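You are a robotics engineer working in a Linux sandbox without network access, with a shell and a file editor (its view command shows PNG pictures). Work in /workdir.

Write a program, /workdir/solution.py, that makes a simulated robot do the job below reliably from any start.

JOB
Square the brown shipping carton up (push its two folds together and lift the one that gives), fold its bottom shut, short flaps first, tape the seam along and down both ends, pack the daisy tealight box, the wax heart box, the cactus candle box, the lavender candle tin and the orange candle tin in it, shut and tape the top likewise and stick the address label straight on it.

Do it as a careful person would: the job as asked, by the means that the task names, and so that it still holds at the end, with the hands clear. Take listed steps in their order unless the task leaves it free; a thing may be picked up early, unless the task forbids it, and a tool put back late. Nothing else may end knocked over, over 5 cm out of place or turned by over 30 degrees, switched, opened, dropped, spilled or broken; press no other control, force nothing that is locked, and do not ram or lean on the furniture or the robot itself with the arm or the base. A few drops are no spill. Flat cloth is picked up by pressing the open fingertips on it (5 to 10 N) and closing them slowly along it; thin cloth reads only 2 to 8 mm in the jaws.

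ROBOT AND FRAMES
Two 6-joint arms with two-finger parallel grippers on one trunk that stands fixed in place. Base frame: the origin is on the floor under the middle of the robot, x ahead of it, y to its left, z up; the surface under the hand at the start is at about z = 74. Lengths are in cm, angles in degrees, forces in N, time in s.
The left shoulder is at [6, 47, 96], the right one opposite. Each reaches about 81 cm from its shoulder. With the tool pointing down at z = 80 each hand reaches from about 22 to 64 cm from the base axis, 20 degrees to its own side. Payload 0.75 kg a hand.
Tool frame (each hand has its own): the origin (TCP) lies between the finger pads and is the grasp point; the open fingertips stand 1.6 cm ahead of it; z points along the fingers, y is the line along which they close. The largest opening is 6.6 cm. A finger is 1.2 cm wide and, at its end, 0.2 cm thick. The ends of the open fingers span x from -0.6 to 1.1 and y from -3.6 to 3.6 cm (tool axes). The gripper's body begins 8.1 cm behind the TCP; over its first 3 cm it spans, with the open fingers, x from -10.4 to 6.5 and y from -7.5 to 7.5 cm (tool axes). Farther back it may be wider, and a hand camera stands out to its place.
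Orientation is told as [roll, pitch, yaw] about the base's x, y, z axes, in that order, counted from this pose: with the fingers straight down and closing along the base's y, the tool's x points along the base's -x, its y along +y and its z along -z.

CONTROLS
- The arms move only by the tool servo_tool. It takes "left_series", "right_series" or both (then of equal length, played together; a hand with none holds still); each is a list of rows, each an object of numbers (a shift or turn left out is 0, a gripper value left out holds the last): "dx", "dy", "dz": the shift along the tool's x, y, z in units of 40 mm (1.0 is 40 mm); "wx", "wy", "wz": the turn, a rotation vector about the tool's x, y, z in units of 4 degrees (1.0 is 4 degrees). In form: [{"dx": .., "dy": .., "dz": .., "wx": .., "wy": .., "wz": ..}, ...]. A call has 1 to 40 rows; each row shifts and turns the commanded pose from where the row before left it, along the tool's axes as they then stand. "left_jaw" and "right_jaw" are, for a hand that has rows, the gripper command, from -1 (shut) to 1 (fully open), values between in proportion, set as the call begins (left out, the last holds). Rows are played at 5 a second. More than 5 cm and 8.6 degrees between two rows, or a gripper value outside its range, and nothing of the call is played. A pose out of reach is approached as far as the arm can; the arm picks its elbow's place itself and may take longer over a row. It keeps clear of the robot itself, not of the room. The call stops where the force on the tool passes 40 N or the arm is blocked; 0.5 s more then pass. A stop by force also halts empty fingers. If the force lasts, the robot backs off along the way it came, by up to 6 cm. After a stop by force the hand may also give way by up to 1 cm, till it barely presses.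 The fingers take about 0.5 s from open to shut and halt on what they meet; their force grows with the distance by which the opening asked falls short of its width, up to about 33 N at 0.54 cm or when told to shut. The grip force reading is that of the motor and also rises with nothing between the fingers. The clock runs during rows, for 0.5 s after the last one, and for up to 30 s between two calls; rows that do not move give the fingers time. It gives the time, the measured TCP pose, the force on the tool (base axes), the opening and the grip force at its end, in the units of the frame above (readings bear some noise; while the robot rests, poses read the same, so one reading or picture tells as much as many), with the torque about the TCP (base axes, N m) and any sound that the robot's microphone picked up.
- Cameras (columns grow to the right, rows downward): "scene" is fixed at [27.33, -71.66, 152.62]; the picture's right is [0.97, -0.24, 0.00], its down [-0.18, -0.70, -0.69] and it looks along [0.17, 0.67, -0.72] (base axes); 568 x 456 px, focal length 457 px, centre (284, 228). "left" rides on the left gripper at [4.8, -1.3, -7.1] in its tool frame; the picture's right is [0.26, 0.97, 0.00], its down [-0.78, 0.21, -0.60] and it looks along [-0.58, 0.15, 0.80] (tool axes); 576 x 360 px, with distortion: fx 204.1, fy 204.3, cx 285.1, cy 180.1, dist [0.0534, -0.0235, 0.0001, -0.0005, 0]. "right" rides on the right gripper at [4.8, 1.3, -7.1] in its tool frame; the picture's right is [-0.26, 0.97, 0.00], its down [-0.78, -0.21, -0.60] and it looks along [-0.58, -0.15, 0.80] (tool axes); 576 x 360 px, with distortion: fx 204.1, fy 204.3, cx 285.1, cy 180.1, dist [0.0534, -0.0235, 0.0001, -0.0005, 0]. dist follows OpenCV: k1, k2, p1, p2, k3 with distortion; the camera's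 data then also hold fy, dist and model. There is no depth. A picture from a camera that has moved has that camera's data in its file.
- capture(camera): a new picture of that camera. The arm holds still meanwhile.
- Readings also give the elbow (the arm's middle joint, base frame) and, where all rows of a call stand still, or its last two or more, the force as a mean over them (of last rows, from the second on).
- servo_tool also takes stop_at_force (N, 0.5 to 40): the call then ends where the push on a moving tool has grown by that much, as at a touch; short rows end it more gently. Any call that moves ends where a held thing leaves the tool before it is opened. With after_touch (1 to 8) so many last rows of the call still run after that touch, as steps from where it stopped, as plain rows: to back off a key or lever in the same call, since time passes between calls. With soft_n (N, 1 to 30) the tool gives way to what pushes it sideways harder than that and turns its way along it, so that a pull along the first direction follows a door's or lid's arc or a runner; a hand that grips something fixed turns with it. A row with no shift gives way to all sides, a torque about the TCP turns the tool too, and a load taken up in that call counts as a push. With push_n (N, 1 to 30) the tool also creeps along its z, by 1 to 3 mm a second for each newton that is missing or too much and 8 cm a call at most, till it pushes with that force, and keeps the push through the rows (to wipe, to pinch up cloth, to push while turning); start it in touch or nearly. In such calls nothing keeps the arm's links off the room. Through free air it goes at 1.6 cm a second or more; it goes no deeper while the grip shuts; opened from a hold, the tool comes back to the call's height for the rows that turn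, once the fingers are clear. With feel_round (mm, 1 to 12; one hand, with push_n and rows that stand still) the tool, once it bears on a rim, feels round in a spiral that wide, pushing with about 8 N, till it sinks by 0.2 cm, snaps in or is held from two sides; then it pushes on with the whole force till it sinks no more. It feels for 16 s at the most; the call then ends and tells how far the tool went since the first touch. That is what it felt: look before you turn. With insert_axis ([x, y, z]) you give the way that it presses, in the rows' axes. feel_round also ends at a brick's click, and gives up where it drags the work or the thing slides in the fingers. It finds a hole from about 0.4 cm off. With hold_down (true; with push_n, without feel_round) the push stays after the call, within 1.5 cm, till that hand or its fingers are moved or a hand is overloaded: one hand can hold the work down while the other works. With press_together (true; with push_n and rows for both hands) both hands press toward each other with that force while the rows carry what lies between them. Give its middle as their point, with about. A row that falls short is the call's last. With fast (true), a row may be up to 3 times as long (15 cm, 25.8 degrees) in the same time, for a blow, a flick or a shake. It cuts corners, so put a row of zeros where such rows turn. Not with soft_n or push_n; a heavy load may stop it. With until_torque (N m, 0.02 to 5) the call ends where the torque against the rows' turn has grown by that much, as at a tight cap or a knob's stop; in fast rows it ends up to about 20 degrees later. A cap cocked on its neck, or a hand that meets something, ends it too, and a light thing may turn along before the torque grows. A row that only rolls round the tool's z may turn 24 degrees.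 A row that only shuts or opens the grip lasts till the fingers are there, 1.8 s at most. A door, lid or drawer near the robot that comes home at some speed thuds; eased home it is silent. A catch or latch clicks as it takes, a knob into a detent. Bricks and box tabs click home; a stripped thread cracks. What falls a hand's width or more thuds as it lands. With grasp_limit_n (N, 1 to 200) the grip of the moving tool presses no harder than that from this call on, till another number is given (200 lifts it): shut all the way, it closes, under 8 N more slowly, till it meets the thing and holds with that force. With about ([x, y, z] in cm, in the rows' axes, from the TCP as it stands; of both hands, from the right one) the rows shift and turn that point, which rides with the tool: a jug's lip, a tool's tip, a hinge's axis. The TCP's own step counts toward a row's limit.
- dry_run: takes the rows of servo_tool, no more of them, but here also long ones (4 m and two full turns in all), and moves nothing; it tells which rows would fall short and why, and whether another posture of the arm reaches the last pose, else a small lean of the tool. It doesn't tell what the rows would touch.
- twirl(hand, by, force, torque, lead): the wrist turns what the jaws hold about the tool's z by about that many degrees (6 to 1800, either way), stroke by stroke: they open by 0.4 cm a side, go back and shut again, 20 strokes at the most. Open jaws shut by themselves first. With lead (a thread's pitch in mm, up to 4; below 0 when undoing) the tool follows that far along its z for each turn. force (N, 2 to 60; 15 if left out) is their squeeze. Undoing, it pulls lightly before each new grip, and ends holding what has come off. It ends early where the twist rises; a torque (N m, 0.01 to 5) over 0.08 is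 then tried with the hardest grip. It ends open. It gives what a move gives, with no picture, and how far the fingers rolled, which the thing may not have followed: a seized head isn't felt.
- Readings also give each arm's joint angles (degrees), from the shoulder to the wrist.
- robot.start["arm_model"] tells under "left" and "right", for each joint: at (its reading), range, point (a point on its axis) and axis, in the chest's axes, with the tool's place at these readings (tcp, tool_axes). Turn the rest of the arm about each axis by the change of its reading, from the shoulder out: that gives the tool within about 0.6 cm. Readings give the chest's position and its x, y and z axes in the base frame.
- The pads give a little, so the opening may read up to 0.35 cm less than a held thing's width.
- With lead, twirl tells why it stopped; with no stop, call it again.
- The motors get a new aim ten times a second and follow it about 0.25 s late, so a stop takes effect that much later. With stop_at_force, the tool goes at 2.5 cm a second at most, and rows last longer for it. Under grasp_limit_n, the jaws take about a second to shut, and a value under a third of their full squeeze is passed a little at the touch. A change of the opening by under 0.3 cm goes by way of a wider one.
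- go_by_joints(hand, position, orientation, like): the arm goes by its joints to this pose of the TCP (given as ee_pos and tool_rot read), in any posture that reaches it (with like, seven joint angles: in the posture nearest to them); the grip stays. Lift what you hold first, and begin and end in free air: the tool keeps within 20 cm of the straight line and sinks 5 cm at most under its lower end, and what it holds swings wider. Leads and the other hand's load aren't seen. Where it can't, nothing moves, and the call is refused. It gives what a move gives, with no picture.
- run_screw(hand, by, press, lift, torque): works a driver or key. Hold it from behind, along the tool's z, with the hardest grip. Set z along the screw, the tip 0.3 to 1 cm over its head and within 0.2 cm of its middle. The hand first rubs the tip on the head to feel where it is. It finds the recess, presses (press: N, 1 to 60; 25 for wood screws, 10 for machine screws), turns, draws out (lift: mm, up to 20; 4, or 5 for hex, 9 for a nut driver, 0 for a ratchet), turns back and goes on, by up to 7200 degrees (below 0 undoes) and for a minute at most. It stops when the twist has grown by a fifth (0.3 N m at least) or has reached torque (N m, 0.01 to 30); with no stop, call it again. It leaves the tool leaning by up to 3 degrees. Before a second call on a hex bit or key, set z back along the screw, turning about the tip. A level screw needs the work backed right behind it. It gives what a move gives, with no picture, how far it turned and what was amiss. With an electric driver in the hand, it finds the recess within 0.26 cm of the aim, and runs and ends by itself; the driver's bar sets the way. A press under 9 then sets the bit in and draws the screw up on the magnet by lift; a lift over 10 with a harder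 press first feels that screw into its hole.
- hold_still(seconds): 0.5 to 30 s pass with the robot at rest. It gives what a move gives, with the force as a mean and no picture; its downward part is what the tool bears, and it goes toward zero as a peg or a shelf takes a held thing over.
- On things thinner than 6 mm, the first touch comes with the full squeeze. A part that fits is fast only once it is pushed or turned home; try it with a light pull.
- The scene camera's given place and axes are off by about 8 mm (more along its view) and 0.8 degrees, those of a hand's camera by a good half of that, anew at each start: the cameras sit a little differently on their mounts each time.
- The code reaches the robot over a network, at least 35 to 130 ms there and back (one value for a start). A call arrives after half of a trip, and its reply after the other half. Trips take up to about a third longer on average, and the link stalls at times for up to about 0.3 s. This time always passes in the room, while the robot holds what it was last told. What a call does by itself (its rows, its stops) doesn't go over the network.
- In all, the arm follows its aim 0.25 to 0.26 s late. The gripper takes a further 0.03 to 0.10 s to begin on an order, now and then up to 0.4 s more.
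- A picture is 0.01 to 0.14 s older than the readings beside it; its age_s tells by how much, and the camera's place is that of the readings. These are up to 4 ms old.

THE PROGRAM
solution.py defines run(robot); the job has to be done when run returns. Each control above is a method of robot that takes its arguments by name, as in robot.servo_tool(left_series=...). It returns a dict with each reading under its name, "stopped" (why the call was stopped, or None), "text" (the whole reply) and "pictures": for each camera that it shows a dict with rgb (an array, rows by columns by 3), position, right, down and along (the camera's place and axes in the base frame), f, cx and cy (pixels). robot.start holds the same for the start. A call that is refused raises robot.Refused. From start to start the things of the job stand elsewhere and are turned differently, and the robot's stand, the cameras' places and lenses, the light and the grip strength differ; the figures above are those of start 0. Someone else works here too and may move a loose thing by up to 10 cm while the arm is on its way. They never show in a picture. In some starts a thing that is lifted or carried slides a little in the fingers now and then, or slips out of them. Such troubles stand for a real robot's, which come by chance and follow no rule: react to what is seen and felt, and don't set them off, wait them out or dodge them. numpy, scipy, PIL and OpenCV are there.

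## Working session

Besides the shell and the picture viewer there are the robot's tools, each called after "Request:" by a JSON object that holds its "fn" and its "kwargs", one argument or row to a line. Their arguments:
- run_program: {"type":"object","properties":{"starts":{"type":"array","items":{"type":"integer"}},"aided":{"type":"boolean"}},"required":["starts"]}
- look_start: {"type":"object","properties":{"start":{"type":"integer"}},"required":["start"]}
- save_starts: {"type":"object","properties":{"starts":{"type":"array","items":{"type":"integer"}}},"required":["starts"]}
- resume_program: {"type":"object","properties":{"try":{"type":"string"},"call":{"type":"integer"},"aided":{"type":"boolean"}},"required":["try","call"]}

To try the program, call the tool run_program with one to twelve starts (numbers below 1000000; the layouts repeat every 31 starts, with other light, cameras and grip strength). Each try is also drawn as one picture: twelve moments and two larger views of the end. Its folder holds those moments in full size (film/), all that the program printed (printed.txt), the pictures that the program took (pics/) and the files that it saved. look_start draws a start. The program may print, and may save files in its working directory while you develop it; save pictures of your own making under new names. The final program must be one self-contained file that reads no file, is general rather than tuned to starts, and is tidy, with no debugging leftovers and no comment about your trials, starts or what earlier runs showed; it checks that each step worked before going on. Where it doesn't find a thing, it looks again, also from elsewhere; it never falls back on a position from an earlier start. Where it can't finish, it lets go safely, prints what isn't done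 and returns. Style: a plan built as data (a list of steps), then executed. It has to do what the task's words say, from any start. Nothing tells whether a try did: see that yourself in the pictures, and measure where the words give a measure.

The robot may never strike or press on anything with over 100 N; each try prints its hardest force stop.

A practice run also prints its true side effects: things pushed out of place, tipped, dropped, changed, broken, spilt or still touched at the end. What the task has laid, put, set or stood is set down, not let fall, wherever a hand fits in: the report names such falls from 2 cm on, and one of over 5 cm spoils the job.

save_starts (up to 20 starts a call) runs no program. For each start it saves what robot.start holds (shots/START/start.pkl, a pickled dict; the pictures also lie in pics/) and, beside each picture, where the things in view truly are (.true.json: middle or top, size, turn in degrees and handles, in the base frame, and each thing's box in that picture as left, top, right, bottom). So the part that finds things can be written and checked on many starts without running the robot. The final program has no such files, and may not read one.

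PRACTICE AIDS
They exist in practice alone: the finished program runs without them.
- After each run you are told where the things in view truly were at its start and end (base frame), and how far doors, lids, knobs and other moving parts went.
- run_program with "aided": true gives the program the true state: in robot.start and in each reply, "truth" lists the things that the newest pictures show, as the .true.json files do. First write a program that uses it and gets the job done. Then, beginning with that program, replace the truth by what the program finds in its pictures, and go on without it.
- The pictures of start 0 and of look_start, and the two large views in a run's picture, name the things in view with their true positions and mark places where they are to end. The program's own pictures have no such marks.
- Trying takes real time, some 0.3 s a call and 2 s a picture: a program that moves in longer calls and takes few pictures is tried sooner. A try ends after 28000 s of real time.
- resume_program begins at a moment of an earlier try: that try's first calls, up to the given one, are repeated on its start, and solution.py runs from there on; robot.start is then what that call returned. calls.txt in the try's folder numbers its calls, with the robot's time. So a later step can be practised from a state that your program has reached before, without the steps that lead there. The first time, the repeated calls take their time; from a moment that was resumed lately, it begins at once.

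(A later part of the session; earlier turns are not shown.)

```bash
cd /workdir && cat src/i_goods.py dev/harness.py dev/b dev/lg dev/rr.py
```

```text
# ---------------------------------------------------------------------------------------------------------------------
# Packing and labelling
# ---------------------------------------------------------------------------------------------------------------------

FLOOR = 0.65  # the height of the carton's floor above the table
ANY_LEAN = (0, 10, -10, 20, -20, 30, 40)


@dataclass
class Berth:
    """A good's place in the carton, and how the hand gets there between the walls."""
    landing: tuple      # x and y at which it comes down past the goods that are in already
    resting: tuple      # x and y at which it is set down
    heading: float      # toward which the fingers lean, from the carton's x
    leans: tuple        # of the fingers: the first for setting it down, any of them for picking it up
    shove: bool = False  # whether it is then pushed on to the end wall


def hover_over(job, arm, thing, hover, opening):
    """Bring a hand to a pose near a thing, and measure the thing afresh from there."""
    job.body.travel(arm, hover, job.obstacles(), opening)
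    views, expected = job.look(arm, scene=False), marks_on(thing.blocks())
    if not job.is_gone(thing, views):
        thing.pose = find_thing(job.screened(views, thing), thing, around(thing.pose.p, 3.6)) or thing.pose
        if cdist(marks_on(thing.blocks()), expected).min(1).max() < 1.6:
            return
    raise Trouble(f"the {thing.name} has been moved")


def release(job, arm, opening=WIDE, rise=9):
    job.body.set_jaws(arm, opening, 0.6)
    del job.held[arm]
    arm.load = arm.load[:0]
    job.body.move(arm, arm.pose.shifted(rise * Z), speed=8)
    job.body.anchor(arm)


def leaning(headings, lean):
    """Attitudes with level jaws and the fingers leaning toward the headings."""
    return turn(Z, headings) @ turn(Y, -lean) @ POINTING_DOWN


def grasp_place(good, middles, attitudes):
    return middles + good.height / 2 * Z - attitudes @ vec(0.45, 0, 0.6)


def grasp_headings(good, yaw):
    return yaw + np.arange(0, 360, max(good.yaws.stop, 15))


def grasp_ease(job, arm, good, middles, attitudes):
    """How easily a hand comes down on a good, for stacks of places of the good and attitudes of the hand."""
    places, obstacles = grasp_place(good, middles, attitudes), job.obstacles(good, TABLE_TOP)
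    ease, q = job.body.ease(arm, places, attitudes, obstacles, WIDE)
    for height in (4.5, 9):
        fit = ease > 0
        ease[fit] = np.minimum(ease[fit], job.body.ease(arm, places[fit] + height * Z, attitudes[fit], obstacles, WIDE)[0])
    return np.minimum(ease, AMPLE) - np.abs(q[:, 5]) / 600


def best_grasp(job, arm, good, leans):
    """The ease, lean and attitude of the best grasp on a good where it stands."""
    options = [(lean, axes) for lean in leans for axes in leaning(grasp_headings(good, good.pose.yaw), lean)]
    leans, attitudes = map(np.array, zip(*options))
    ease = grasp_ease(job, arm, good, good.pose.p, attitudes)
    best = (ease - np.abs(leans) / 80).argmax()
    return ease[best], leans[best], attitudes[best]


def pick_up(job, arm, good, leans):
    """Take a good off the table; returns the lean at which it is held."""
    body = job.body
    e, lean, axes = best_grasp(job, arm, good, leans)
    log('   grasp', arm.name, good.name[:6], good.pose.p[:2].round(), round(e, 1), lean)
    hover_over(job, arm, good, Pose(grasp_place(good, good.pose.p, axes) + 9 * Z, axes), WIDE)
    axes = min(leaning(grasp_headings(good, good.pose.yaw), lean), key=lambda option: angle_between(option, arm.pose.R))
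    pose = Pose(grasp_place(good, good.pose.p, axes), axes)
    body.settle(arm, pose.shifted((good.height / 2 + 2) * Z), speed=8)
    job.confirm(good, arm)
    body.move(arm, pose, speed=2.5)
    dbg(job, ('good', good, arm, 'down', lean), False)
    if body.lag(arm)[2] > 0.8:
        raise Trouble(f"a finger has come down on the {good.name}")
    body.set_jaws(arm, 0, 0.6)
    if body.width(arm) < 3.5:
        body.set_jaws(arm, WIDE)
        raise Trouble(f"the hand has missed the {good.name}")
    job.held[arm], job.homes[good], arm.opening = good, pose, body.width(arm)
    corners = pose.local(marks_on(good.blocks())[::5])
    arm.load = np.c_[corners, np.full(len(corners), 0.3)]
    body.move(arm, pose.shifted(7 * Z), speed=8)
    body.anchor(arm)
    return lean


def shift_good(job, arm, good, merit):
    """Move a good to the best of the free spots on the table; merit rates stacks of middles and yaws like an ease."""
    body = job.body
    job.rest(body.other(arm))
    lean = best_grasp(job, arm, good, ANY_LEAN)[1]
    spots = lattice(np.arange(job.edge + 5, 62, 1.5), np.arange(-8, 28, 1.5), (good.pose.p[2],))
    spots = spots[gap_to(job.obstacles(good, TABLE_TOP), spots[:, None], 0) > 3]
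    middles, yaws = np.repeat(spots, 24, 0), np.tile(np.arange(0, 360, 15), len(spots))
    outline = marks_on(good.bulk)[::3] @ np.swapaxes(turn(Z, yaws), 1, 2)
    room = gap_to(job.obstacles(good, TABLE_TOP), middles[:, None] + outline, 0.5)
    ease = np.minimum(room, grasp_ease(job, arm, good, middles, leaning(yaws, lean)))
    middles, yaws, ease = (values[ease >= min(ease.max(), 0.2)] for values in (middles, yaws, ease))
    worth = merit(middles, yaws)
    best = (np.minimum(ease, worth) + 0.1 * (ease + worth)).argmax()
    log('   spot', middles[best], yaws[best], ease[best].round(1), worth[best].round(1))
    axes = leaning(yaws[best], pick_up(job, arm, good, (lean,)))
    pose = Pose(grasp_place(good, middles[best], axes), axes)
    body.travel(arm, pose.shifted(6 * Z), job.obstacles(good))
    body.move(arm, pose.shifted(1.5 * Z), pose, speed=4)
    good.pose = level(*middles[best], yaws[best])
    release(job, arm)


def hand_over(job, good, leans):
    """With the left hand, move a good to where the right hand can take it."""
    def taking(middles, yaws):
        return np.max([grasp_ease(job, job.right, good, middles, leaning(yaws + swing, max(leans)))
                       for swing in range(0, 360, max(good.yaws.stop, 45))], 0)

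    job.rest(job.left)
    shift_good(job, job.left, good, taking)
    job.rest(job.left)


def make_room(job):
    """Move aside the goods that stand where the left hand will push the flat carton, or where the carton will stand."""
    zones = [Block(place_for(job, *place), (END + 2, HALF_WIDTH + 2.5, 9)) for place in (WORKING_PLACE, PACKING_PLACE)]
    zones.append(Block(place_for(job, *PACKING_PLACE), (END + 7, HALF_WIDTH + 9, 9)))
    if job.carton.skew > 35:
        fold = job.carton.pose(HALF_LENGTH + HALF_WIDTH * sin(job.carton.skew), 0, 0)
        zones.append(Block(level(*fold, job.carton.pose.yaw), (6, 3.5, 9)))
    for good in sorted(job.goods, key=lambda good: -good.pose.p[1]):
        def aside(middles, yaws):
            outline = middles[:, None] + marks_on(good.bulk)[::3] @ np.swapaxes(turn(Z, yaws), 1, 2)
            room = np.minimum(gap_to(zones, outline, 0), gap_to(job.obstacles(good, TABLE_TOP), outline, 1.5))
            return np.minimum(room, AMPLE) - np.abs(middles[:, 1] - 20) / 20

        if gap_to(zones, marks_on(good.blocks()), 0) < 0:
            job.rest(job.left, job.right)
            ease, arm = max(((best_grasp(job, arm, good, ANY_LEAN)[0], arm) for arm in job.body.arms),
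                            key=lambda option: min(option[0], 0.5))
            if ease > 0:
                shift_good(job, arm, good, aside)


def lower_in(job, good, berth, lean):
    """Lower the good in the right hand, which holds it at a lean, into the carton and set it down."""
    body, right, pose = job.body, job.right, job.carton.pose
    axes = leaning(pose.yaw + berth.heading, berth.leans[0])
    middle = TABLE + FLOOR + good.height + 2.5 * sin(abs(lean - berth.leans[0]))

    def over(spot, height):
        return Pose(grasp_place(good, vec(*pose(*spot, 0)[:2], middle + height), axes), axes)

    entry = (0, 0.7 * berth.landing[1])
    body.travel(right, over(entry, 13), job.obstacles(good))
    job.confirm_carton()
    body.move(right, over(entry, 6.5), speed=8)
    body.settle(right, over(berth.landing, 4.8), 0.25)
    body.move(right, over(berth.landing, 3), over(berth.resting, 2.8), over(berth.resting, 0), speed=3)
    dbg(job, ('good', good, right, 'in', 0))
    release(job, right, min(body.width(right) + 1, WIDE), 2.5)
    good.pose = None
    job.packed.append(good)


def shove_to_end(job, good, spot):
    """Push a flat box that lies across the carton up to the end wall, to leave the middle free.

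    The fingers rise on the way, which takes weight off the box, so that it does not drag the carton along.
    """
    body, right, pose = job.body, job.right, job.carton.pose
    side, half_width = np.sign(spot[0]), good.bulk[0].half[1]
    inward, floor, begin = -side * pose.R[:, 0], TABLE + FLOOR - pose.p[2], abs(spot[0]) - half_width - 1.2
    points = [pose(side * x, spot[1], floor + z)
              for x, z in ((begin, 4), (begin, 0.5), (HALF_LENGTH - 2 * half_width - 0.3, 1.8))]
    options = ATTITUDES[(angle_between(ATTITUDES, right.pose.R) < 50) & (ATTITUDES[..., 2] @ inward < 0.1)]
    cost = angle_between(options, right.pose.R) / 100
    stages = [Stage(touching(point, inward, options), options, job.obstacles(TABLE_TOP, job.carton)
                    + job.carton.blocks()[:8], cost) for point in points]
    attitudes, e = choose_attitudes(right, stages, SHUT)
    log('   shove', round(e, 1))
    above, behind, home = (touch(point, inward, axes) for point, axes in zip(points, attitudes))
    body.set_jaws(right, SHUT)
    body.settle(right, above.pose, 0.3)
    body.move(right, behind, home)
    dbg(job, ('good', good, right, 'shoved', 0), False)
    body.move(right, above)


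def pack(job, index, berth):
    body, right, good = job.body, job.right, job.goods[index]
    job.rest(job.left)
    if best_grasp(job, right, good, berth.leans)[0] < 0.5:
        hand_over(job, good, berth.leans)
    lower_in(job, good, berth, pick_up(job, right, good, berth.leans))
    if berth.shove:
        shove_to_end(job, good, berth.resting)
    pose = job.carton.pose
    axes = leaning(pose.yaw + berth.heading, berth.leans[0])
    body.move(right, *(Pose(pose(0, 0.5 * berth.landing[1], z), axes) for z in (5, 14)), speed=8)
    body.anchor(right)
    views = job.screened(job.survey_carton(), good)
    pose = job.carton.pose
    floor = pose(lattice(np.arange(-10, 10.1), np.arange(-6, 6.1), (TABLE + FLOOR + good.height - pose.p[2],)))
    seen = find_thing(views, good, floor)
    log('   packed at', seen and pose.local(seen.p))
    dbg(job, ('good', good, right, 'truly', 0), False)


def take_label(job):
    """Pinch the label's free end with the left hand and draw it off the feeder."""
    body, left, feeder = job.body, job.left, job.feeder
    job.rest(job.right)
    job.face(left, feeder.pose.p, 12)
    job.find(feeder, job.look(left))
    options = feeder.pose.R @ np.array([axes_along(vec(cos(pitch), 0, -sin(pitch)), Z) for pitch in (35, 27, 20)])
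    axes = options[np.minimum(left.comfort(*left.solve(feeder.pose(-5, 0, 1), options)), 1.2).argmax()]

    def pinch(x, z):
        return fingertip_at(feeder.pose(x, 0, z), axes)

    body.travel(left, pinch(-7.5, 0.6), job.obstacles(), 3)
    body.settle(left, pinch(-6.7, 0.2))
    body.move(left, pinch(-3.9, -0.1), speed=3)
    body.set_jaws(left, 0, 0.8)
    body.move(left, pinch(-5, 1), pinch(-7, 4), pinch(-9, 9), speed=3)
    body.anchor(left)
    left.load = np.array([(0, 0, 5, 4), (0, 0, 9, 4)])
    dbg(job, 'label up')


def stick_label(job):
    """Lay the label along the carton beside the seam, far end first, and press it on with the right hand."""
    body, left, right, pose = job.body, job.left, job.right, job.carton.pose
    along, aside, far_end, free_length = pose.R[:, 0], 4.1, -5.0, 9.5
    laying = axes_along(-along - 0.85 * Z, Z)
    pressing = min((axes_along(0.7 * along - Z, side * pose.R[:, 1]) for side in SIDES),
                   key=lambda axes: abs(right.solve(pose(0, aside, TOP), axes)[0][5]))

    def dab(x, height=0.0, force=0.0):
        return touch(pose(x, aside, TOP + height), Z, pressing, force)

    body.travel(left, fingertip_at(pose(far_end + 5.2, aside, TOP + 11), laying), job.obstacles())
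    body.travel(right, dab(far_end - 7, 4).pose, job.obstacles(), 4.5)
    job.confirm_carton()
    dbg(job, 'label over', False)
    body.move(left, *(fingertip_at(pose(far_end + free_length * cos(angle), aside, TOP + free_length * sin(angle)), laying)
                      for angle in (55, 40, 25, 12, 4)), speed=3)
    body.move(right, dab(far_end + 1.7, 2), dab(far_end + 1.7), dab(far_end + 1.7, force=8))
    dbg(job, 'label laid')
    body.set_jaws(left, 1)
    left.load = left.load[:0]
    body.move(left, left.pose.shifted(4 * along + 1.5 * Z), speed=2)
    body.move(left, left.pose.shifted(9 * along + 5 * Z))
    for last, x in itertools.pairwise(far_end + vec(1.7, 4.4, 7.1, 9.8)):
        body.move(right, dab(last, 1.5), dab(x, 1.5), dab(x), dab(x, force=8))
    body.move(right, dab(x, 6))
    for arm in body.arms:
        body.anchor(arm)
    dbg(job, 'label done')




# ======================= development harness =======================
from scipy.optimize import least_squares
import pickle, json, os, sys, time, traceback, types
np.set_printoptions(precision=2, suppress=True, linewidth=200)
RESUME=None; UNTIL=99; FROM=None; HOOK=None; STOP_ON_TROUBLE=False
def log(*a):
    with open('log.txt','a') as f: print(*a,file=f)
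class Spy:
    def __init__(s,robot): s.r=robot; s.start=robot.start; s.n=0; s.T={}; s.Refused=robot.Refused; s.note(robot.start)
    def __getstate__(s): return {k:v for k,v in s.__dict__.items() if k not in('r','start','Refused')}
    def note(s,r):
        for t in r.get('truth') or []: s.T[t['name'].replace('brown shipping ','').replace('carton ','')]=dict(t,n=s.n)
        extra=[l[:250] for l in r.get('text','').split('\n') if l and not l.startswith(('left_','right_','clock','chest','left joints','right joints','truth','stops so far')) and l.replace('rip','').strip(' ,.')!='heard:']
        if extra and 'clock' in r and extra!=['heard: snap']: log('  TEXT',s.n,extra)
        with open('rec.pkl','ab') as f: pickle.dump((s.n,{k:v for k,v in r.items() if k not in('pictures','text','arm_model')}),f)
        return r
    def servo_tool(s,**k): s.n+=1; return s.note(dict(s.r.servo_tool(**k),sent=(s.n,k)))
    def hold_still(s,**k): s.n+=1; return s.note(s.r.hold_still(**k))
    def capture(s,camera):
        s.n+=1
        r=s.note(s.r.capture(camera=camera)); p=r['pictures'][camera]; cv2.imwrite(f'c{s.n:03d}_{camera[0]}.png',p['rgb'][...,::-1])
        json.dump({k:(v.tolist() if hasattr(v,'tolist') else v) for k,v in p.items() if k!='rgb'},open(f'c{s.n:03d}_{camera[0]}.json','w')); return r
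class Pk(pickle.Pickler):
    def persistent_id(s,o): return o.__name__ if isinstance(o,(type,types.FunctionType)) and globals().get(o.__name__) is o and o.__module__==Pose.__module__ else None
class Un(pickle.Unpickler):
    def persistent_load(s,n): return globals()[n]
def mark(job,index):
    b=job.body; b.reading={k:v for k,v in b.reading.items() if k not in('pictures','truth')}
    with open(f'st{b.robot.n:03d}.pkl','wb') as f: Pk(f).dump((job,index))
    log(f'== mark {b.robot.n} t={b.reading.get("clock")} cpu={time.process_time():.0f} next {index}: {PLAN[index].what if index<len(PLAN) else "END"}')
def restore(robot,run,n):
    job,index=Un(open(f'/workdir/runs/{run}/st{n:03d}.pkl','rb')).load(); job.body.robot.r=robot; job.body.robot.Refused=robot.Refused
    for old,new in zip((job.gun,job.feeder,*job.goods),(tape_gun(),label_feeder(),*goods())): old.parts,old.bulk=new.parts,new.bulk
    for k,v in dict(held={},packed=[],calibrated=True).items(): job.__dict__.setdefault(k,v)
    return job,index
def tcarton(job):
    """truth in the frame of the believed carton"""
    T=job.body.robot.T; n=job.body.robot.n; o=''
    if job.carton and 'carton' in T and T['carton']['n']==n:
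        t=T['carton']; c=vec(*t['centre']); w=min((job.carton.wall(i).p for i in(2,3)),key=lambda p:np.linalg.norm(p-c))
        o+=f" d={((c-w)@turn(Z,job.carton.pose.yaw)).round(1)} dyaw={wrap(t['yaw']-job.carton.pose.yaw,180):.0f} tilt {t['tilt']}"
    T={k:t for k,t in T.items() if t['n']==n}
    o+=''.join(f" {k[0]}W {T[k]['now']:.0f}" for k in('left wall','right wall') if k in T)
    for e in('bottom','top'): o+=f' {e[0].upper()}:'+','.join(f"{T[f'{k} {e} flap']['now']:.0f}" if f'{k} {e} flap' in T else '?' for k in('left','right','front','back'))
    return o
def moved(job):
    t=job.body.robot.T.get('carton'); now=np.r_[t['centre'],t['yaw']/5]; last=getattr(job,'_last',now*0)
    if np.abs(now-last).max()<.45: return ''
    job._last=now; return tcarton(job).split(' tilt')[0]
def tgun(job,guess):
    t=job.body.robot.T.get('red tape gun')
    if not t or t['n']!=job.body.robot.n: return None
    c=vec(*t['centre']); h=vec(*t['handles'][0]); f=lambda x:from_rotvec(x)@guess.R
    x=least_squares(lambda x:np.r_[(f(x)@vec(9.33,1.78,0)-(c-h))/.05,(np.degrees(np.arccos(f(x)[2,2]))-t['tilt'])/.4*(t['tilt']>5),x*.05,(x@guess.R[:,0])*.7],np.zeros(3)).x
    return Pose(h,f(x))
def dbg(job,tag,picture=True):
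    b=job.body; T=b.robot.T
    if picture: b.robot.capture(camera='scene')
    o=f'#{b.robot.n} '
    if isinstance(tag,str): log(o+tag+tcarton(job),'lag',*(b.lag(a).round(1) for a in b.arms))
    elif tag[0]=='mark': log('   state'+tcarton(job)+tthings(job)*(tag[1]==2)); mark(job,tag[1])
    elif tag[0]=='trouble':
        log(o+'!!TROUBLE',tag[1],[f.name for f in traceback.extract_tb(tag[1].__traceback__)[1:]],tcarton(job))
        if STOP_ON_TROUBLE: raise KeyboardInterrupt
    elif tag[0]=='tape':
        g0=b.tool(job.right)@tag[1].inverse(); g=tgun(job,g0); P=job.carton.pose
        lean=lambda g:round(atan2(-g.R[:,0]@P.R[:,0],-g.R[2,0]))
        log(o+'tape',np.round(tag[2],1) if not isinstance(tag[2],str) else tag[2],'est',P.local(g0(ROLLER)).round(1),lean(g0),*(('true',P.local(g(ROLLER)).round(1),lean(g)) if g else ()),'rips',b.heard.count('rip'),'SNAP'*('snap' in b.heard),moved(job))
    elif tag[0]=='good':
        _,good,arm,what,lean=tag; t=T.get(good.name)
        if t and t['n']==b.robot.n:
            c=vec(*t['centre']); log(o+what,good.name[:6],arm.name[0],lean,'in tool',b.tool(arm).local(c).round(1),'in carton',job.carton.pose.local(c).round(1),'yaw',round(wrap(t['yaw']-job.carton.pose.yaw,180)),'tilt',t['tilt'],'w',b.width(arm),'lag',b.lag(arm).round(1),moved(job))
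        else: log(o+what,good.name[:6],arm.name[0],lean,'unseen','w',b.width(arm),'lag',b.lag(arm).round(1))
def tthings(job):
    T=job.body.robot.T; o=''
    for th,k in [(job.gun,'red tape gun'),(job.feeder,'address label')]+[(g,g.name) for g in job.goods]:
        if th.pose and k in T:
            t=T[k]; d=vec(*(t['handles'][0] if th is job.gun else t['centre']))-th.pose.p; dy=wrap(t['yaw']-th.pose.yaw,90)*(len(th.yaws)>1)
            if np.abs(d).max()>.35 or abs(dy)>3: o+=f' {th.name[:6]} {d.round(1)} {dy:.0f}'
    return o
def run(robot):
    t0=time.time()
    try:
        if RESUME: job,first=restore(robot,*RESUME)
        else: job,first=Job(Spy(robot)),0
        if HOOK: HOOK(job)
        undone=execute(job,PLAN[:UNTIL],first if FROM is None else FROM)
        log('FAILED '+undone[0].what if undone else 'FINISHED')
    except KeyboardInterrupt: pass
    except Exception as e: log('ABORT',repr(e),[(f.name,f.line[:70]) for f in traceback.extract_tb(e.__traceback__)[-4:]])
    log('wall',round(time.time()-t0),'cpu',round(time.process_time()))
#!/bin/bash
# dev/b [python statements...]  -> solution.py with harness
cd /workdir; cat src/*.py dev/harness.py > solution.py; for f in "$@"; do if [ -f "dev/$f" ]; then cat dev/$f; else echo "$f"; fi >> solution.py; done
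python3 -m pyflakes solution.py 2>/dev/null | grep -v "imported but\|redefinition"; python3 -B -c "import solution"
#!/bin/bash
# dev/lg [runprefix] [from-step] : logs of a run
cd /workdir; p=${1:-$(basename $(dev/last) | cut -c1-3)}
for d in runs/$p*; do echo "#### $d"; sed -n "/next ${2:-0}:/,\$p" $d/log.txt > /tmp/lg.txt; [ -s /tmp/lg.txt ] || cp $d/log.txt /tmp/lg.txt; sed 's/  */ /g; s/\[ /[/g; s/ \]/]/g; s/-0\([], ]\)/0\1/g; s/\.\([] ]\)/\1/g' /tmp/lg.txt | cut -c1-${W:-200} | tail -${N:-200}; done
"""offline helpers: load(run) -> dict n->reading ; job_at(run,n)"""
import sys,os,glob,pickle; sys.dont_write_bytecode=True
os.makedirs('/workdir/tmp/off',exist_ok=True); os.chdir('/workdir/tmp/off')
for f in sorted(glob.glob('/workdir/src/*.py'))+['/workdir/dev/harness.py']: exec(compile(open(f).read(),f,'exec'))
log=print
def load(run):
    out={}; f=open(f'/workdir/runs/{run}/rec.pkl','rb'); last={}
    try:
        while 1:
            n,r=pickle.load(f); last={**last,**r}; out[n]=dict(last,T={t['name'].replace('brown shipping ','').replace('carton ',''):t for t in r.get('truth') or []})
    except EOFError: return out
class Dummy: Refused=KeyError
def job_at(run,n=None):
    n=n or int(sorted(glob.glob(f'/workdir/runs/{run}/st*.pkl'))[-1][-7:-4]); return restore(Dummy(),run,n)[0]
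def view(job,run,n,R=None):
    f=glob.glob(f'/workdir/runs/{run}/c{n:03d}_?.png')[0]; eye={'s':job.scene,'l':job.eyes[job.left],'r':job.eyes[job.right]}[f[-5]]
    return View(eye,dict(json.load(open(f[:-3]+'json')),rgb=cv2.imread(f)[...,::-1]),(R or load(run))[n])
def draw(v,parts,size=300,reach=.6):
    hsv=cv2.merge([v.hue,v.saturation,v.value]); im=np.clip(cv2.cvtColor(hsv,cv2.COLOR_HSV2BGR)*215,0,255)
    m=np.dstack([v.hidden*120.,v.share_of(parts[0][1])*255,v.share_of(parts[0][1])*255]); P=np.concatenate([v.project(marks_on(b)) for b,_ in parts])
    P=np.clip(P,0,im.shape[1::-1]); c=(P.min(0)+P.max(0))/2; k=size/((P.max(0)-P.min(0)).max()*1.2+20); A=np.c_[np.eye(2)*k,size/2-c*k]
    im,m=[cv2.warpAffine(np.uint8(i),A,(size,size)) for i in(im,m)]
    for b,p in parts:
        o=Outline(v,b,p,reach)
        for q in v.project(marks_on(b)): cv2.circle(im,tuple(np.int32(np.clip(q*k+A[:,2],-9,9999)).tolist()),0,(255,0,0),-1)
        for q in o.edges: cv2.circle(m,tuple(np.int32(q*k+A[:,2]).tolist()),1,(0,0,255),-1)
    return np.hstack([im,m])
def sheet(ims,cols=3):
    ims=ims+[ims[0]*0]*(-len(ims)%cols); cv2.imwrite('/workdir/tmp/a.png',np.vstack([np.hstack(ims[i:i+cols]) for i in range(0,len(ims),cols)]))
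```

```bash
cd /workdir && dev/b STOP_ON_TROUBLE=1 "RESUME='061_start0',502"
```

```text
(no output)
```

Request:
{"fn": "resume_program", "kwargs": {
  "try": "061_start0",
  "call": 502,
  "aided": true
}}

```text
start 0: the program ran to its end; ended at 1296 s after 116 calls; force stops 0; side effects: none; picture: runs/062_start0/film.png
truly, at the start (base frame, cm): brown shipping carton middle [44.3, -13.3, 74.2], turned -73.0 degrees; daisy tealight box middle [44.3, 22.4, 75.2], turned -118.0 degrees; brown shipping carton inside top [40.0, -14.6, 82.8], turned -73.0 degrees; wax heart box middle [33.8, 15.2, 75.3], turned 15.0 degrees; cactus candle box middle [48.7, 12.1, 76.0], turned 119.0 degrees; lavender candle tin middle [31.0, 5.6, 75.9], turned 174.0 degrees; orange candle tin middle [59.4, 23.6, 75.9], turned -81.0 degrees; address label middle [58.9, 12.2, 81.5], turned -92.0 degrees; brown shipping carton left bottom flap middle [34.6, -12.6, 74.9], turned to 0.0 degrees (shut 90.0, open 0.0); brown shipping carton front bottom flap middle [35.3, -16.1, 74.2], turned to 0.0 degrees (shut 90.0, open 0.0); brown shipping carton left wall middle [43.2, -10.0, 74.9], turned to 2.0 degrees (shut 90.0, open 0.0); label feeder middle [61.5, 12.1, 77.7], turned -92.0 degrees; brown shipping carton left top flap middle [51.8, -7.3, 74.9], turned to 0.0 degrees (shut 90.0, open 0.0); brown shipping carton front top flap middle [53.2, -10.5, 74.2], turned to 0.0 degrees (shut 90.0, open 0.0); brown shipping carton back bottom flap middle [40.4, -32.3, 75.2], turned to 0.0 degrees (shut 90.0, open 0.0); brown shipping carton back wall middle [49.3, -29.5, 75.2], turned to 178.0 degrees (shut 90.0, open 0.0)
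truly, at the end (base frame, cm): brown shipping carton middle [46.5, -10.4, 79.2], turned -46.0 degrees; address label middle [36.8, -18.5, 84.5], turned -136.0 degrees; brown shipping carton back top flap middle [37.1, -19.5, 84.3], turned to 90.1 degrees (shut 90.0, open 0.0); brown shipping carton left top flap middle [34.8, -10.8, 83.9], turned to 89.9 degrees (shut 90.0, open 0.0); brown shipping carton back wall middle [34.0, -22.5, 79.2], turned to 90.1 degrees (shut 90.0, open 0.0); brown shipping carton front top flap middle [43.4, -13.4, 84.3], turned to 90.2 degrees (shut 90.0, open 0.0); brown shipping carton left wall middle [31.8, -7.7, 79.2], turned to 89.9 degrees (shut 90.0, open 0.0); brown shipping carton right top flap middle [45.7, -22.1, 83.9], turned to 89.9 degrees (shut 90.0, open 0.0); brown shipping carton right wall middle [48.7, -25.2, 79.2], turned to 89.9 degrees (shut 90.0, open 0.0)
truly, parts that move: brown shipping carton left bottom flap turns from 90 (shut) to 0 (open) degrees: 0 at the start, 0 to 89.8 on the way, 89.7 at the end; brown shipping carton front bottom flap turns from 90 (shut) to 0 (open) degrees: 0 at the start, 0 to 90.1 on the way, 90 at the end; brown shipping carton left wall turns from 90 (shut) to 0 (open) degrees: 2 at the start, 2 to 89.9 on the way, 89.9 at the end; brown shipping carton left top flap turns from 90 (shut) to 0 (open) degrees: 0 at the start, 0 to 141.3 on the way, 89.9 at the end; brown shipping carton front top flap turns from 90 (shut) to 0 (open) degrees: 0 at the start, -48.8 to 90.3 on the way, 90.2 at the end; brown shipping carton back bottom flap turns from 90 (shut) to 0 (open) degrees: 0 at the start, 0 to 90.1 on the way, 90 at the end; brown shipping carton back wall turns from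 90 (shut) to 0 (open) degrees: 178 at the start, 90.1 to 178 on the way, 90.1 at the end; brown shipping carton right top flap turns from 90 (shut) to 0 (open) degrees: 0.1 at the start, 0.1 to 139.2 on the way, 89.9 at the end
```

```bash
cd /workdir && dev/lg | grep -v "^ *find.* 1.0$\|down \|grasp"
```

```text
#### runs/062_start0
 carton 0 [40.1 -16.8] 129 0 [0 -1 -50 -48] 0.04 0.93
#511 short over 0.7 [140 141] d=[-0.1 0.1 -0] dyaw=0 tilt 90 lW 90 rW 90 B:90,90,90,90 T:141,139,?,? lag [0.3 -0.1 -0.2] [0.3 0.3 -0.1]
 carton 0 [40.1 -16.7] 129 0 [85 85 -49 -48] 0.05 0.92
 state d=[-0.1 0.1 -0] dyaw=0 tilt 90 lW 90 rW 90 B:90,?,?,? T:85,84,-49,-51
== mark 518 t=1063.3 cpu=2 next 19: fold the top's long flaps
 carton 0 [40 -16.6] 129 0 [85 85 -52 -49] 0.07 0.95
#525 long before 5: 14 d=[-0 0.1 -0] dyaw=0 tilt 90 lW 90 rW 90 B:90,?,90,? T:85,84,12,17 lag [0.6 0.5 0.1] [-0.1 0 -0.3]
#526 long before 9: 23 d=[-0 0.1 -0] dyaw=0 tilt 90 lW 90 rW 90 B:90,?,90,? T:85,84,26,22 lag [-0.9 -0.4 -0.2] [0.2 0.3 -0.2]
#527 long before 12: 36 d=[0.3 0.5 -0] dyaw=1 tilt 90 lW 90 rW 90 B:90,?,90,? T:86,86,39,35 lag [-2 -0.9 -0.1] [0.2 0.3 -0.3]
#530 long shut d=[0.2 0.4 -0] dyaw=1 tilt 90 lW 90 rW 90 B:90,90,?,? T:90,90,90,90 lag [-0.2 -0.2 0] [0.2 0.3 -0.1]
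 straddle 0.8 1.3 104.0
#535 straddled d=[0.2 0.4 -0] dyaw=1 tilt 90 lW 90 rW 90 B:90,90,?,? T:90,90,90,90 lag [0.3 0 -0.1] [0 0 0]
 state d=[0.2 0.4 -0] dyaw=1 tilt 90 lW 90 rW 90 B:90,90,?,? T:90,90,90,90
== mark 535 t=1102.7 cpu=3 next 20: tape the top
 carton 0 [39.7 -16.9] 130 0 [90 90 90 90] 0.09 0.91
 in hand [-0.22 -0.07 -0.45 -0.18 -1.28 -0.03] [0.08 0.08 0.16 0.84 0.87 0.75] 0.94
#553 tape ready est [-14.9 -0.3 0.6] -58 true [-14.9 0.3 0.6] -58 rips 0 d=[-0 0 -0] dyaw=0
#554 tape [-12.4 0.6 -90 -58 4 0] est [-13.5 -0.5 1.3] -58 true [-13.5 0.1 1.1] -57 rips 1 
#555 tape [-12.4 4.3 -90 -58 4 1.5] est [-13.3 -0.3 5.4] -59 true [-13.6 0.3 4.8] -57 rips 1 
#556 tape [-11.8 5.5 0 -36 0 2.5] est [-11 -0.4 7.5] -38 true [-11.4 0.2 6.9] -36 rips 0 
#557 tape [-8.5 5.2 0 -20 9 1] est [-9 -0.3 6.3] -19 true [-8.8 0.2 6.3] -20 rips 2 
#558 tape [-5.5 5.2 0 -20 10 0.8] est [-6.1 -0.4 6.3] -19 true [-5.8 0.1 6.3] -20 rips 1 
#559 tape [-2 5.2 0 -20 10 0.5] est [-2.9 -0.4 6.3] -18 true [-2.4 0.1 6.4] -20 rips 1 
 beside 1.7 15.0
#564 tape [1 5.2 0 5 9 0.5] est [0.7 0.5 6.4] 5 true [1.1 1 6.4] 3 rips 2 
#565 tape [4 5.2 0 22 9 0.5] est [3.5 -0.4 6.3] 22 true [3.4 1 6.4] 22 rips 1 
#566 tape [7.5 5.2 0 25 9 0.5] est [7 -0.5 6.2] 25 true [7 1 6.3] 25 rips 1 
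#567 tape [11.3 5.2 0 30 9 0.5] est [11 -0.6 6.2] 30 true [10.8 1.3 6.3] 30 rips 2 
#568 tape [12.4 2.6 90 60 7 0] est [12.1 -0.2 3.4] 62 true [13.6 1.3 1.8] 55 rips 1 
#569 tape [12.4 0 90 60 9 0.5] est [12 -0.1 0.8] 62 true [13.7 1.6 -0.9] 55 rips 0 
#570 tape [12.4 0 90 60 11 0.5] est [11.4 -0 0.6] 63 true [13.7 1.8 -1.8] 53 rips 0 
#571 tape [12.4 0 90 60 13 0.5] est [10.7 0.2 1] 64 true [13.8 2.8 -2.1] 51 rips 0 
#572 tape [12.4 0 90 60 15 0.5] est [10.2 0.3 1.1] 65 true [13.3 2.9 -2] 52 rips 0 
#573 far wall d=[-0.1 -0.4 -0] dyaw=2 tilt 90 lW 90 rW 90 B:?,?,?,? T:90,90,90,90 lag [0.5 -0 -0] [2 -1.4 -0.2]
#574 tape [12.4 0 90 50 6 1] est [10.8 -0.4 0.9] 53 true [13.5 2.5 -1.1] 43 rips 0 SNAP d=[-0.2 -0.5 -0] dyaw=3
 state d=[0.6 -0.7 -0] dyaw=4 tilt 90 lW 90 rW 90 B:?,?,?,? T:90,90,90,90
== mark 576 t=1189.2 cpu=5 next 21: put the tape gun back
 state d=[0.6 -0.7 -0] dyaw=4 tilt 90 lW 90 rW 90 B:?,?,?,? T:90,90,90,90
== mark 583 t=1206.0 cpu=6 next 22: check the top's tape
 carton 0 [40.4 -16.3] 134 0 [90 90 90 90] 0.06 0.92
 tape on seam 3 0.67 0.29
 tape on near end 0 0.0 0.0
 tape on far end 0 0.0 0.0
 state d=[-0 0 -0] dyaw=0 tilt 90 lW 90 rW 90 B:?,?,?,? T:90,90,90,90
== mark 590 t=1222.7 cpu=6 next 23: take the address label
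#600 label up d=[-0 0 -0] dyaw=0 tilt 90 lW 90 rW 90 B:?,?,?,? T:90,90,90,90 lag [0 0 0] [-0.1 -0.2 -0.1]
 state d=[-0 0 -0] dyaw=0 tilt 90 lW 90 rW 90 B:?,?,?,? T:90,90,90,90
== mark 600 t=1247.6 cpu=7 next 24: stick the address label on
 carton 0 [40.3 -16.2] 134 0 [90 90 90 90] 0.07 0.72
#605 label over d=[-0 0 -0] dyaw=0 tilt 90 rW 90 B:?,?,?,? T:?,90,90,90 lag [-0.1 -0.1 0] [0 0 0]
#608 label laid d=[-0.1 0.1 -0] dyaw=0 tilt 90 rW 90 B:?,?,?,? T:?,90,90,90 lag [0.1 0 0.7] [-0 0.2 0]
#616 label done d=[0.1 0.1 -0] dyaw=0 tilt 90 rW 90 B:?,?,?,? T:90,90,90,90 lag [0 0 0] [0 0 0]
 state d=[0.1 0.1 -0] dyaw=0 tilt 90 rW 90 B:?,?,?,? T:90,90,90,90
== mark 616 t=1285.9 cpu=8 next 25: take the hands clear
 state d=[0.1 0.1 -0] dyaw=0 tilt 90 rW 90 B:?,?,?,? T:90,90,90,90
== mark 618 t=1296.4 cpu=8 next 26: END
FINISHED
wall 254 cpu 8
```

View /workdir/runs/062_start0/film.png

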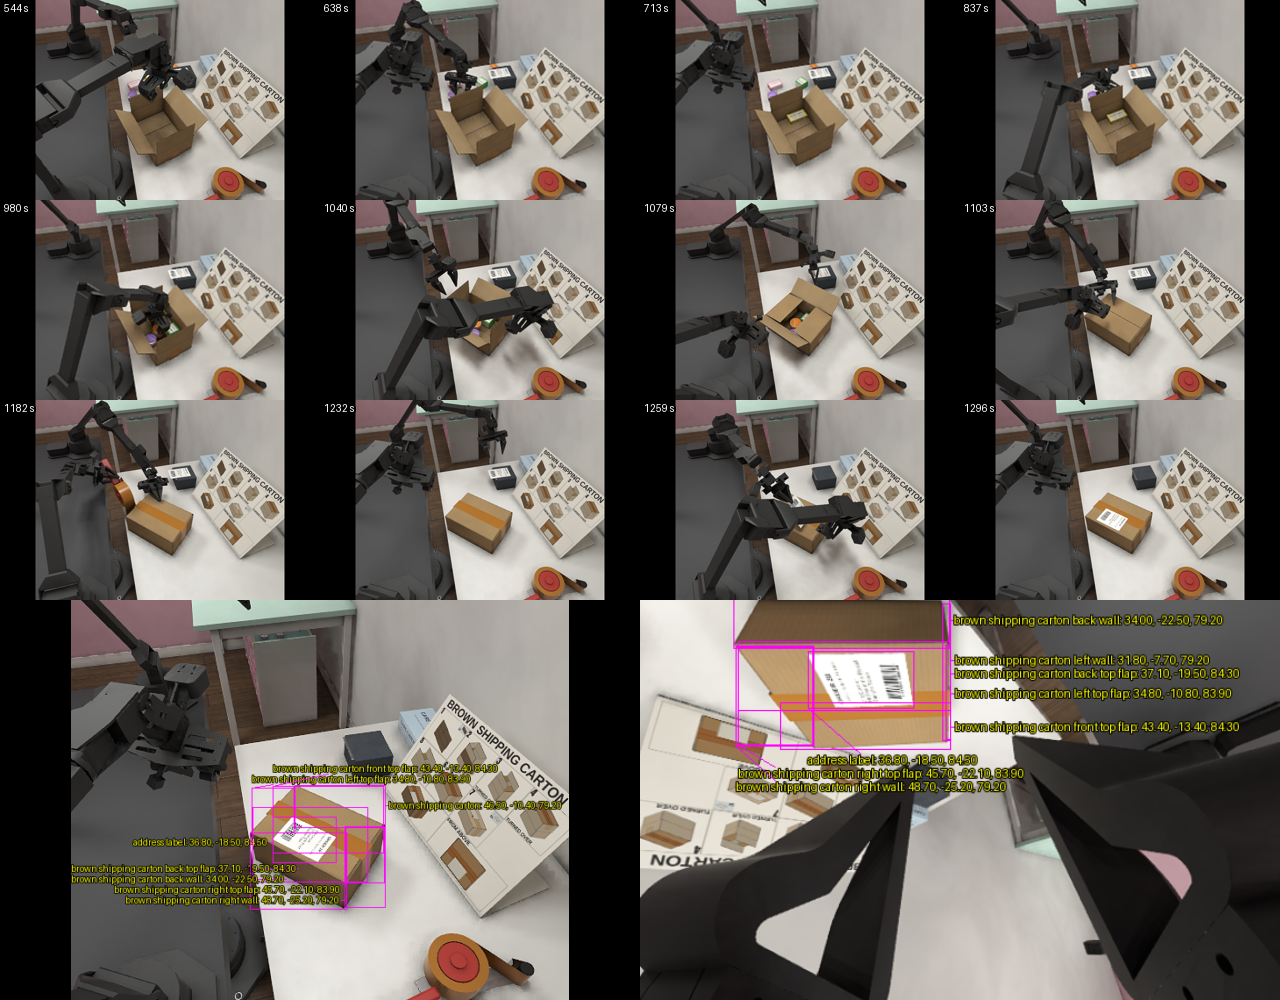

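```bash
cd /workdir && ls runs/062_start0 runs/062_start0/film | tr '\n' ' '
```

```text
runs/062_start0: c505_s.json c505_s.png c506_l.json c506_l.png c507_r.json c507_r.png c511_s.json c511_s.png c516_s.json c516_s.png c517_l.json c517_l.png c518_r.json c518_r.png c522_s.json c522_s.png c523_l.json c523_l.png c524_r.json c524_r.png c530_s.json c530_s.png c535_s.json c535_s.png c538_r.json c538_r.png c542_r.json c542_r.png c547_s.json c547_s.png c548_l.json c548_l.png c549_r.json c549_r.png c553_s.json c553_s.png c573_s.json c573_s.png c582_s.json c582_s.png c583_r.json c583_r.png c588_s.json c588_s.png c589_l.json c589_l.png c590_r.json c590_r.png c593_s.json c593_s.png c594_l.json c594_l.png c600_s.json c600_s.png c603_s.json c603_s.png c604_l.json c604_l.png c605_r.json c605_r.png c608_s.json c608_s.png c616_s.json c616_s.png calls.txt film film.png log.txt pics printed.txt rec.pkl solution.py st518.pkl st535.pkl st576.pkl st583.pkl st590.pkl st600.pkl st616.pkl st618.pkl  runs/062_start0/film: 00_544s.png 01_638s.png 02_713s.png 03_837s.png 04_980s.png 05_1040s.png 06_1079s.png 07_1103s.png 08_1182s.png 09_1232s.png 10_1259s.png 11_1296s.png 
```

```bash
cd /workdir/runs/062_start0 && python3 ../../dev/mont.py 3 2 c588_s.png:150,160,350,330 c616_s.png:150,160,350,330 c573_s.png:100,130,300,300 && cp ../../tmp/a.png ../../tmp/b.png && python3 ../../dev/mont.py 2 1 c589_l.png c590_r.png c604_l.png c605_r.png; cat ../../dev/mont.py
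```

```text
(1200, 340)
(1152, 720)
#!/usr/bin/env python3
"""mont.py cols scale file[:x0,y0,x1,y1] ... -> tmp/a.png"""
import sys
from PIL import Image, ImageDraw
import os; os.path.exists("/workdir/tmp/a.png") and os.remove("/workdir/tmp/a.png")
cols=int(sys.argv[1]); sc=float(sys.argv[2]); ims=[]
for f in sys.argv[3:]:
    n,*c=f.split(":"); n=sorted(__import__("glob").glob(n))[-1]; im=Image.open(n).convert('RGB')
    if c: im=im.crop(tuple(map(int,c[0].split(','))))
    im=im.resize((int(im.width*sc),int(im.height*sc)),Image.LANCZOS)
    ImageDraw.Draw(im).text((2,2),'/'.join(n.split('/')[-3:]).replace('pics/',''),fill=(255,255,0)); ims.append(im)
w=max(i.width for i in ims); h=max(i.height for i in ims)
o=Image.new('RGB',(w*cols,h*((len(ims)+cols-1)//cols)))
for k,i in enumerate(ims): o.paste(i,((k%cols)*w,(k//cols)*h))
o.save('/workdir/tmp/a.png'); print(o.size)
```

View /workdir/tmp/b.png

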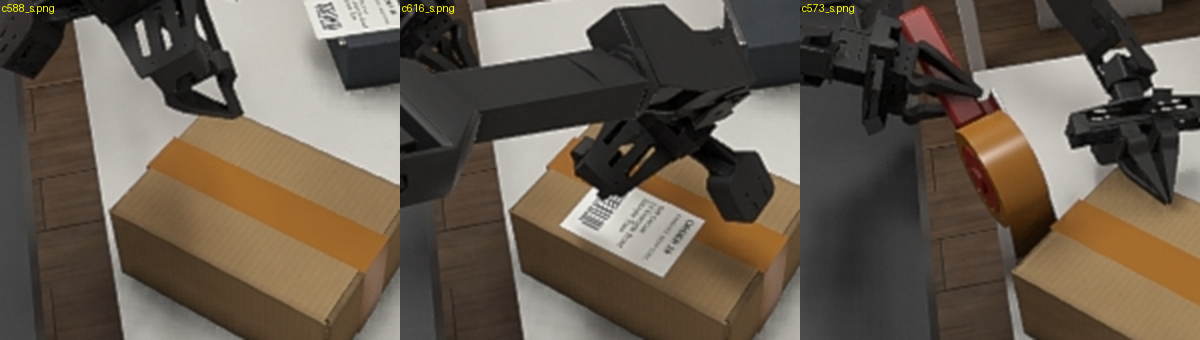

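View /workdir/tmp/a.png

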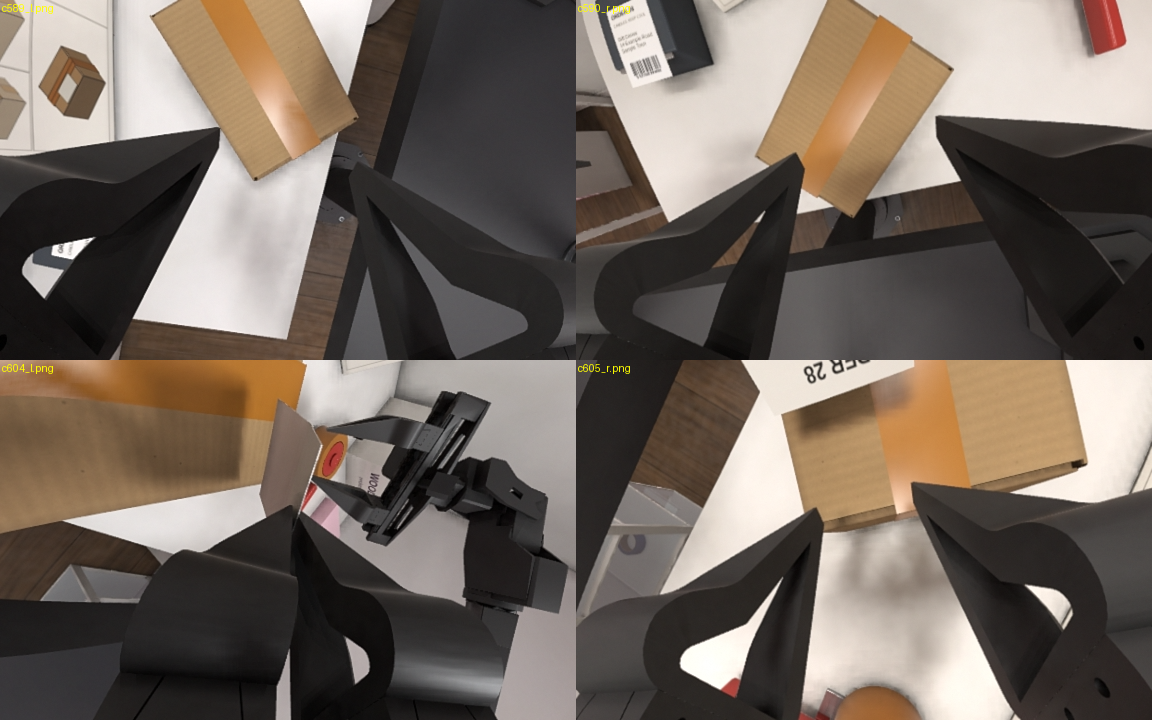

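```bash
cd /workdir && for r in 056 057; do dev/lg $r | grep "tape\|####"; done; ls runs | tail -22 | tr '\n' ' '
```

```text
#### runs/056_start0
 find tape g [44.9 -54.3] 9 [0.12 0.07 0.48] 0.93 0.97
#130 tape ready est [-15.1 -0.3 0.2] -57 true [-15.1 0.1 0.2] -57 rips 0 d=[-0.1 0.2 0] dyaw=-0
#131 tape [-12.4 0.6 -90 -58 4 0] est [-13.6 -0.5 1.4] -58 true [-13.6 0.1 1] -57 rips 1 
#132 tape [-12.4 4.3 -90 -58 4 1.5] est [-13.3 -0.3 5.5] -59 true [-13.6 0 4.7] -56 rips 1 
#133 tape [-11.8 5.5 0 -36 0 2.5] est [-10.8 -0.5 7.8] -38 true [-11.4 -0.1 6.9] -35 rips 1 
#134 tape [-8.5 5.2 0 -20 9 1] est [-8.8 -0.1 6.5] -19 true [-8.7 0.5 6.5] -20 rips 1 
#135 tape [-5.5 5.2 0 -20 10 0.8] est [-5.9 -0.1 6.4] -19 true [-5.6 0.4 6.5] -20 rips 1 
#136 tape [-2 5.2 0 -20 10 0.5] est [-2.6 -0 6.4] -18 true [-2.3 0.3 6.5] -20 rips 1 
#143 tape [1 5.2 0 5 9 0.5] est [1 0.3 6.5] 5 true [1.4 1 6.4] 4 rips 2 
#144 tape [4 5.2 0 22 9 0.5] est [4 -0.4 6.5] 22 true [4 0.5 6.5] 22 rips 2 
#145 tape [7.5 5.2 0 25 9 0.5] est [7.5 -0.4 6.4] 25 true [7.4 0.7 6.4] 25 rips 1 
#146 tape [11.3 5.2 0 30 9 0.5] est [11.5 -0.5 6.4] 30 true [11.3 0.4 6.4] 30 rips 1 
#147 tape [12.4 2.6 90 60 7 0] est [12.7 -0.3 3.3] 62 true [13.5 0.7 2.2] 58 rips 1 
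#148 tape [12.4 0 90 60 9 0.5] est [12.2 -0.3 1.1] 63 true [13.6 0.5 -0.6] 56 rips 1 
#150 tape [12.4 0 90 50 6 1] est [12 -0.3 1] 52 true [13.5 0.5 -0.3] 45 rips 0 
#151 tape [12.4 0 90 42 6 1] est [12 -0.3 0.9] 44 true [13.8 0.4 -0.3] 37 rips 0 SNAP 
#152 !!TROUBLE the right arm does not reach [24 6.3 113.8] (joints [87 41 26 -53 98 18]) ['tape_seam', 'move', 'stroke', 'joints_for'] d=[-0.1 0.2 0] dyaw=0 tilt 90 lW 90 rW 90 B:90,90,90,90 T:0,?,?,?
#### runs/057_start0
 find tape g [44.8 -54.3] 9 [0.12 0.07 0.48] 0.95 0.97
#133 tape ready est [-15 -0.2 0.8] -58 true [-14.9 0 0.8] -58 rips 0 d=[-0 0.2 0] dyaw=-0
#134 tape [-12.4 0.6 -90 -58 4 0] est [-13.5 -0.5 1.7] -58 true [-13.6 -0.1 1.3] -57 rips 1 
#135 tape [-12.4 4.3 -90 -58 4 1.5] est [-12.7 -0.3 6.6] -60 true [-12.7 -0.1 6.1] -58 rips 1 
#136 tape [-11.8 5.5 0 -36 0 2.5] est [-11 -0.3 7.9] -37 true [-11.4 -0 7.3] -36 rips 0 
#137 tape [-8.5 5.2 0 -20 9 1] est [-9 -0.1 6.6] -19 true [-8.8 0.3 6.5] -19 rips 1 
#138 tape [-5.5 5.2 0 -20 10 0.8] est [-6.1 -0 6.5] -18 true [-6 0.2 6.5] -19 rips 1 
#139 tape [-2 5.2 0 -20 10 0.5] est [-2.8 -0.1 6.5] -18 true [-2.4 0.3 6.5] -19 rips 1 
#146 tape [1 5.2 0 5 9 0.5] est [0.9 0.4 6.6] 5 true [1.3 1 6.4] 4 rips 2 
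#147 tape [4 5.2 0 22 9 0.5] est [3.8 -0.2 6.4] 22 true [3.5 0.5 6.5] 23 rips 1 
#148 tape [7.5 5.2 0 25 9 0.5] est [7.3 -0.3 6.5] 25 true [7 0.4 6.4] 26 rips 1 
#149 tape [11.3 5.2 0 30 9 0.5] est [11.3 -0.4 6.4] 30 true [11 0.4 6.4] 31 rips 2 
#150 tape [12.4 2.6 90 60 7 0] est [12.5 -0.3 3.4] 62 true [13.6 0.3 1.9] 56 rips 1 
#151 tape [12.4 0 90 60 9 0.5] est [12.3 -0.4 1.2] 63 true [13.6 0.4 -0.6] 56 rips 1 
#153 tape [12.4 0 90 50 6 1] est [12 -0.3 1] 52 true [13.6 0.3 -0.4] 45 rips 0 
#154 tape [12.4 0 90 42 6 1] est [12.1 -0.3 1] 45 true [13.9 0.5 -0.2] 38 rips 0 SNAP 
== mark 156 t=363.6 cpu=3 next 7: put the tape gun back
 find tape g [45.6 -54.2] 9 [0.08 0.05 0.34] 0.95 1.0
== mark 163 t=381.9 cpu=4 next 8: check the bottom's tape
 tape on seam 3 1.0 0.0
 tape on near end 1 0.0 1.0
 tape on far end 1 0.67 0.33
047_start0 047_start11 048_start0 049_start0 050_start0 050_start11 051_start13 051_start22 051_start5 051_start9 052_start0 052_start22 053_start0 054_start0 055_start0 056_start0 057_start0 058_start0 059_start0 060_start0 061_start0 062_start0 
```

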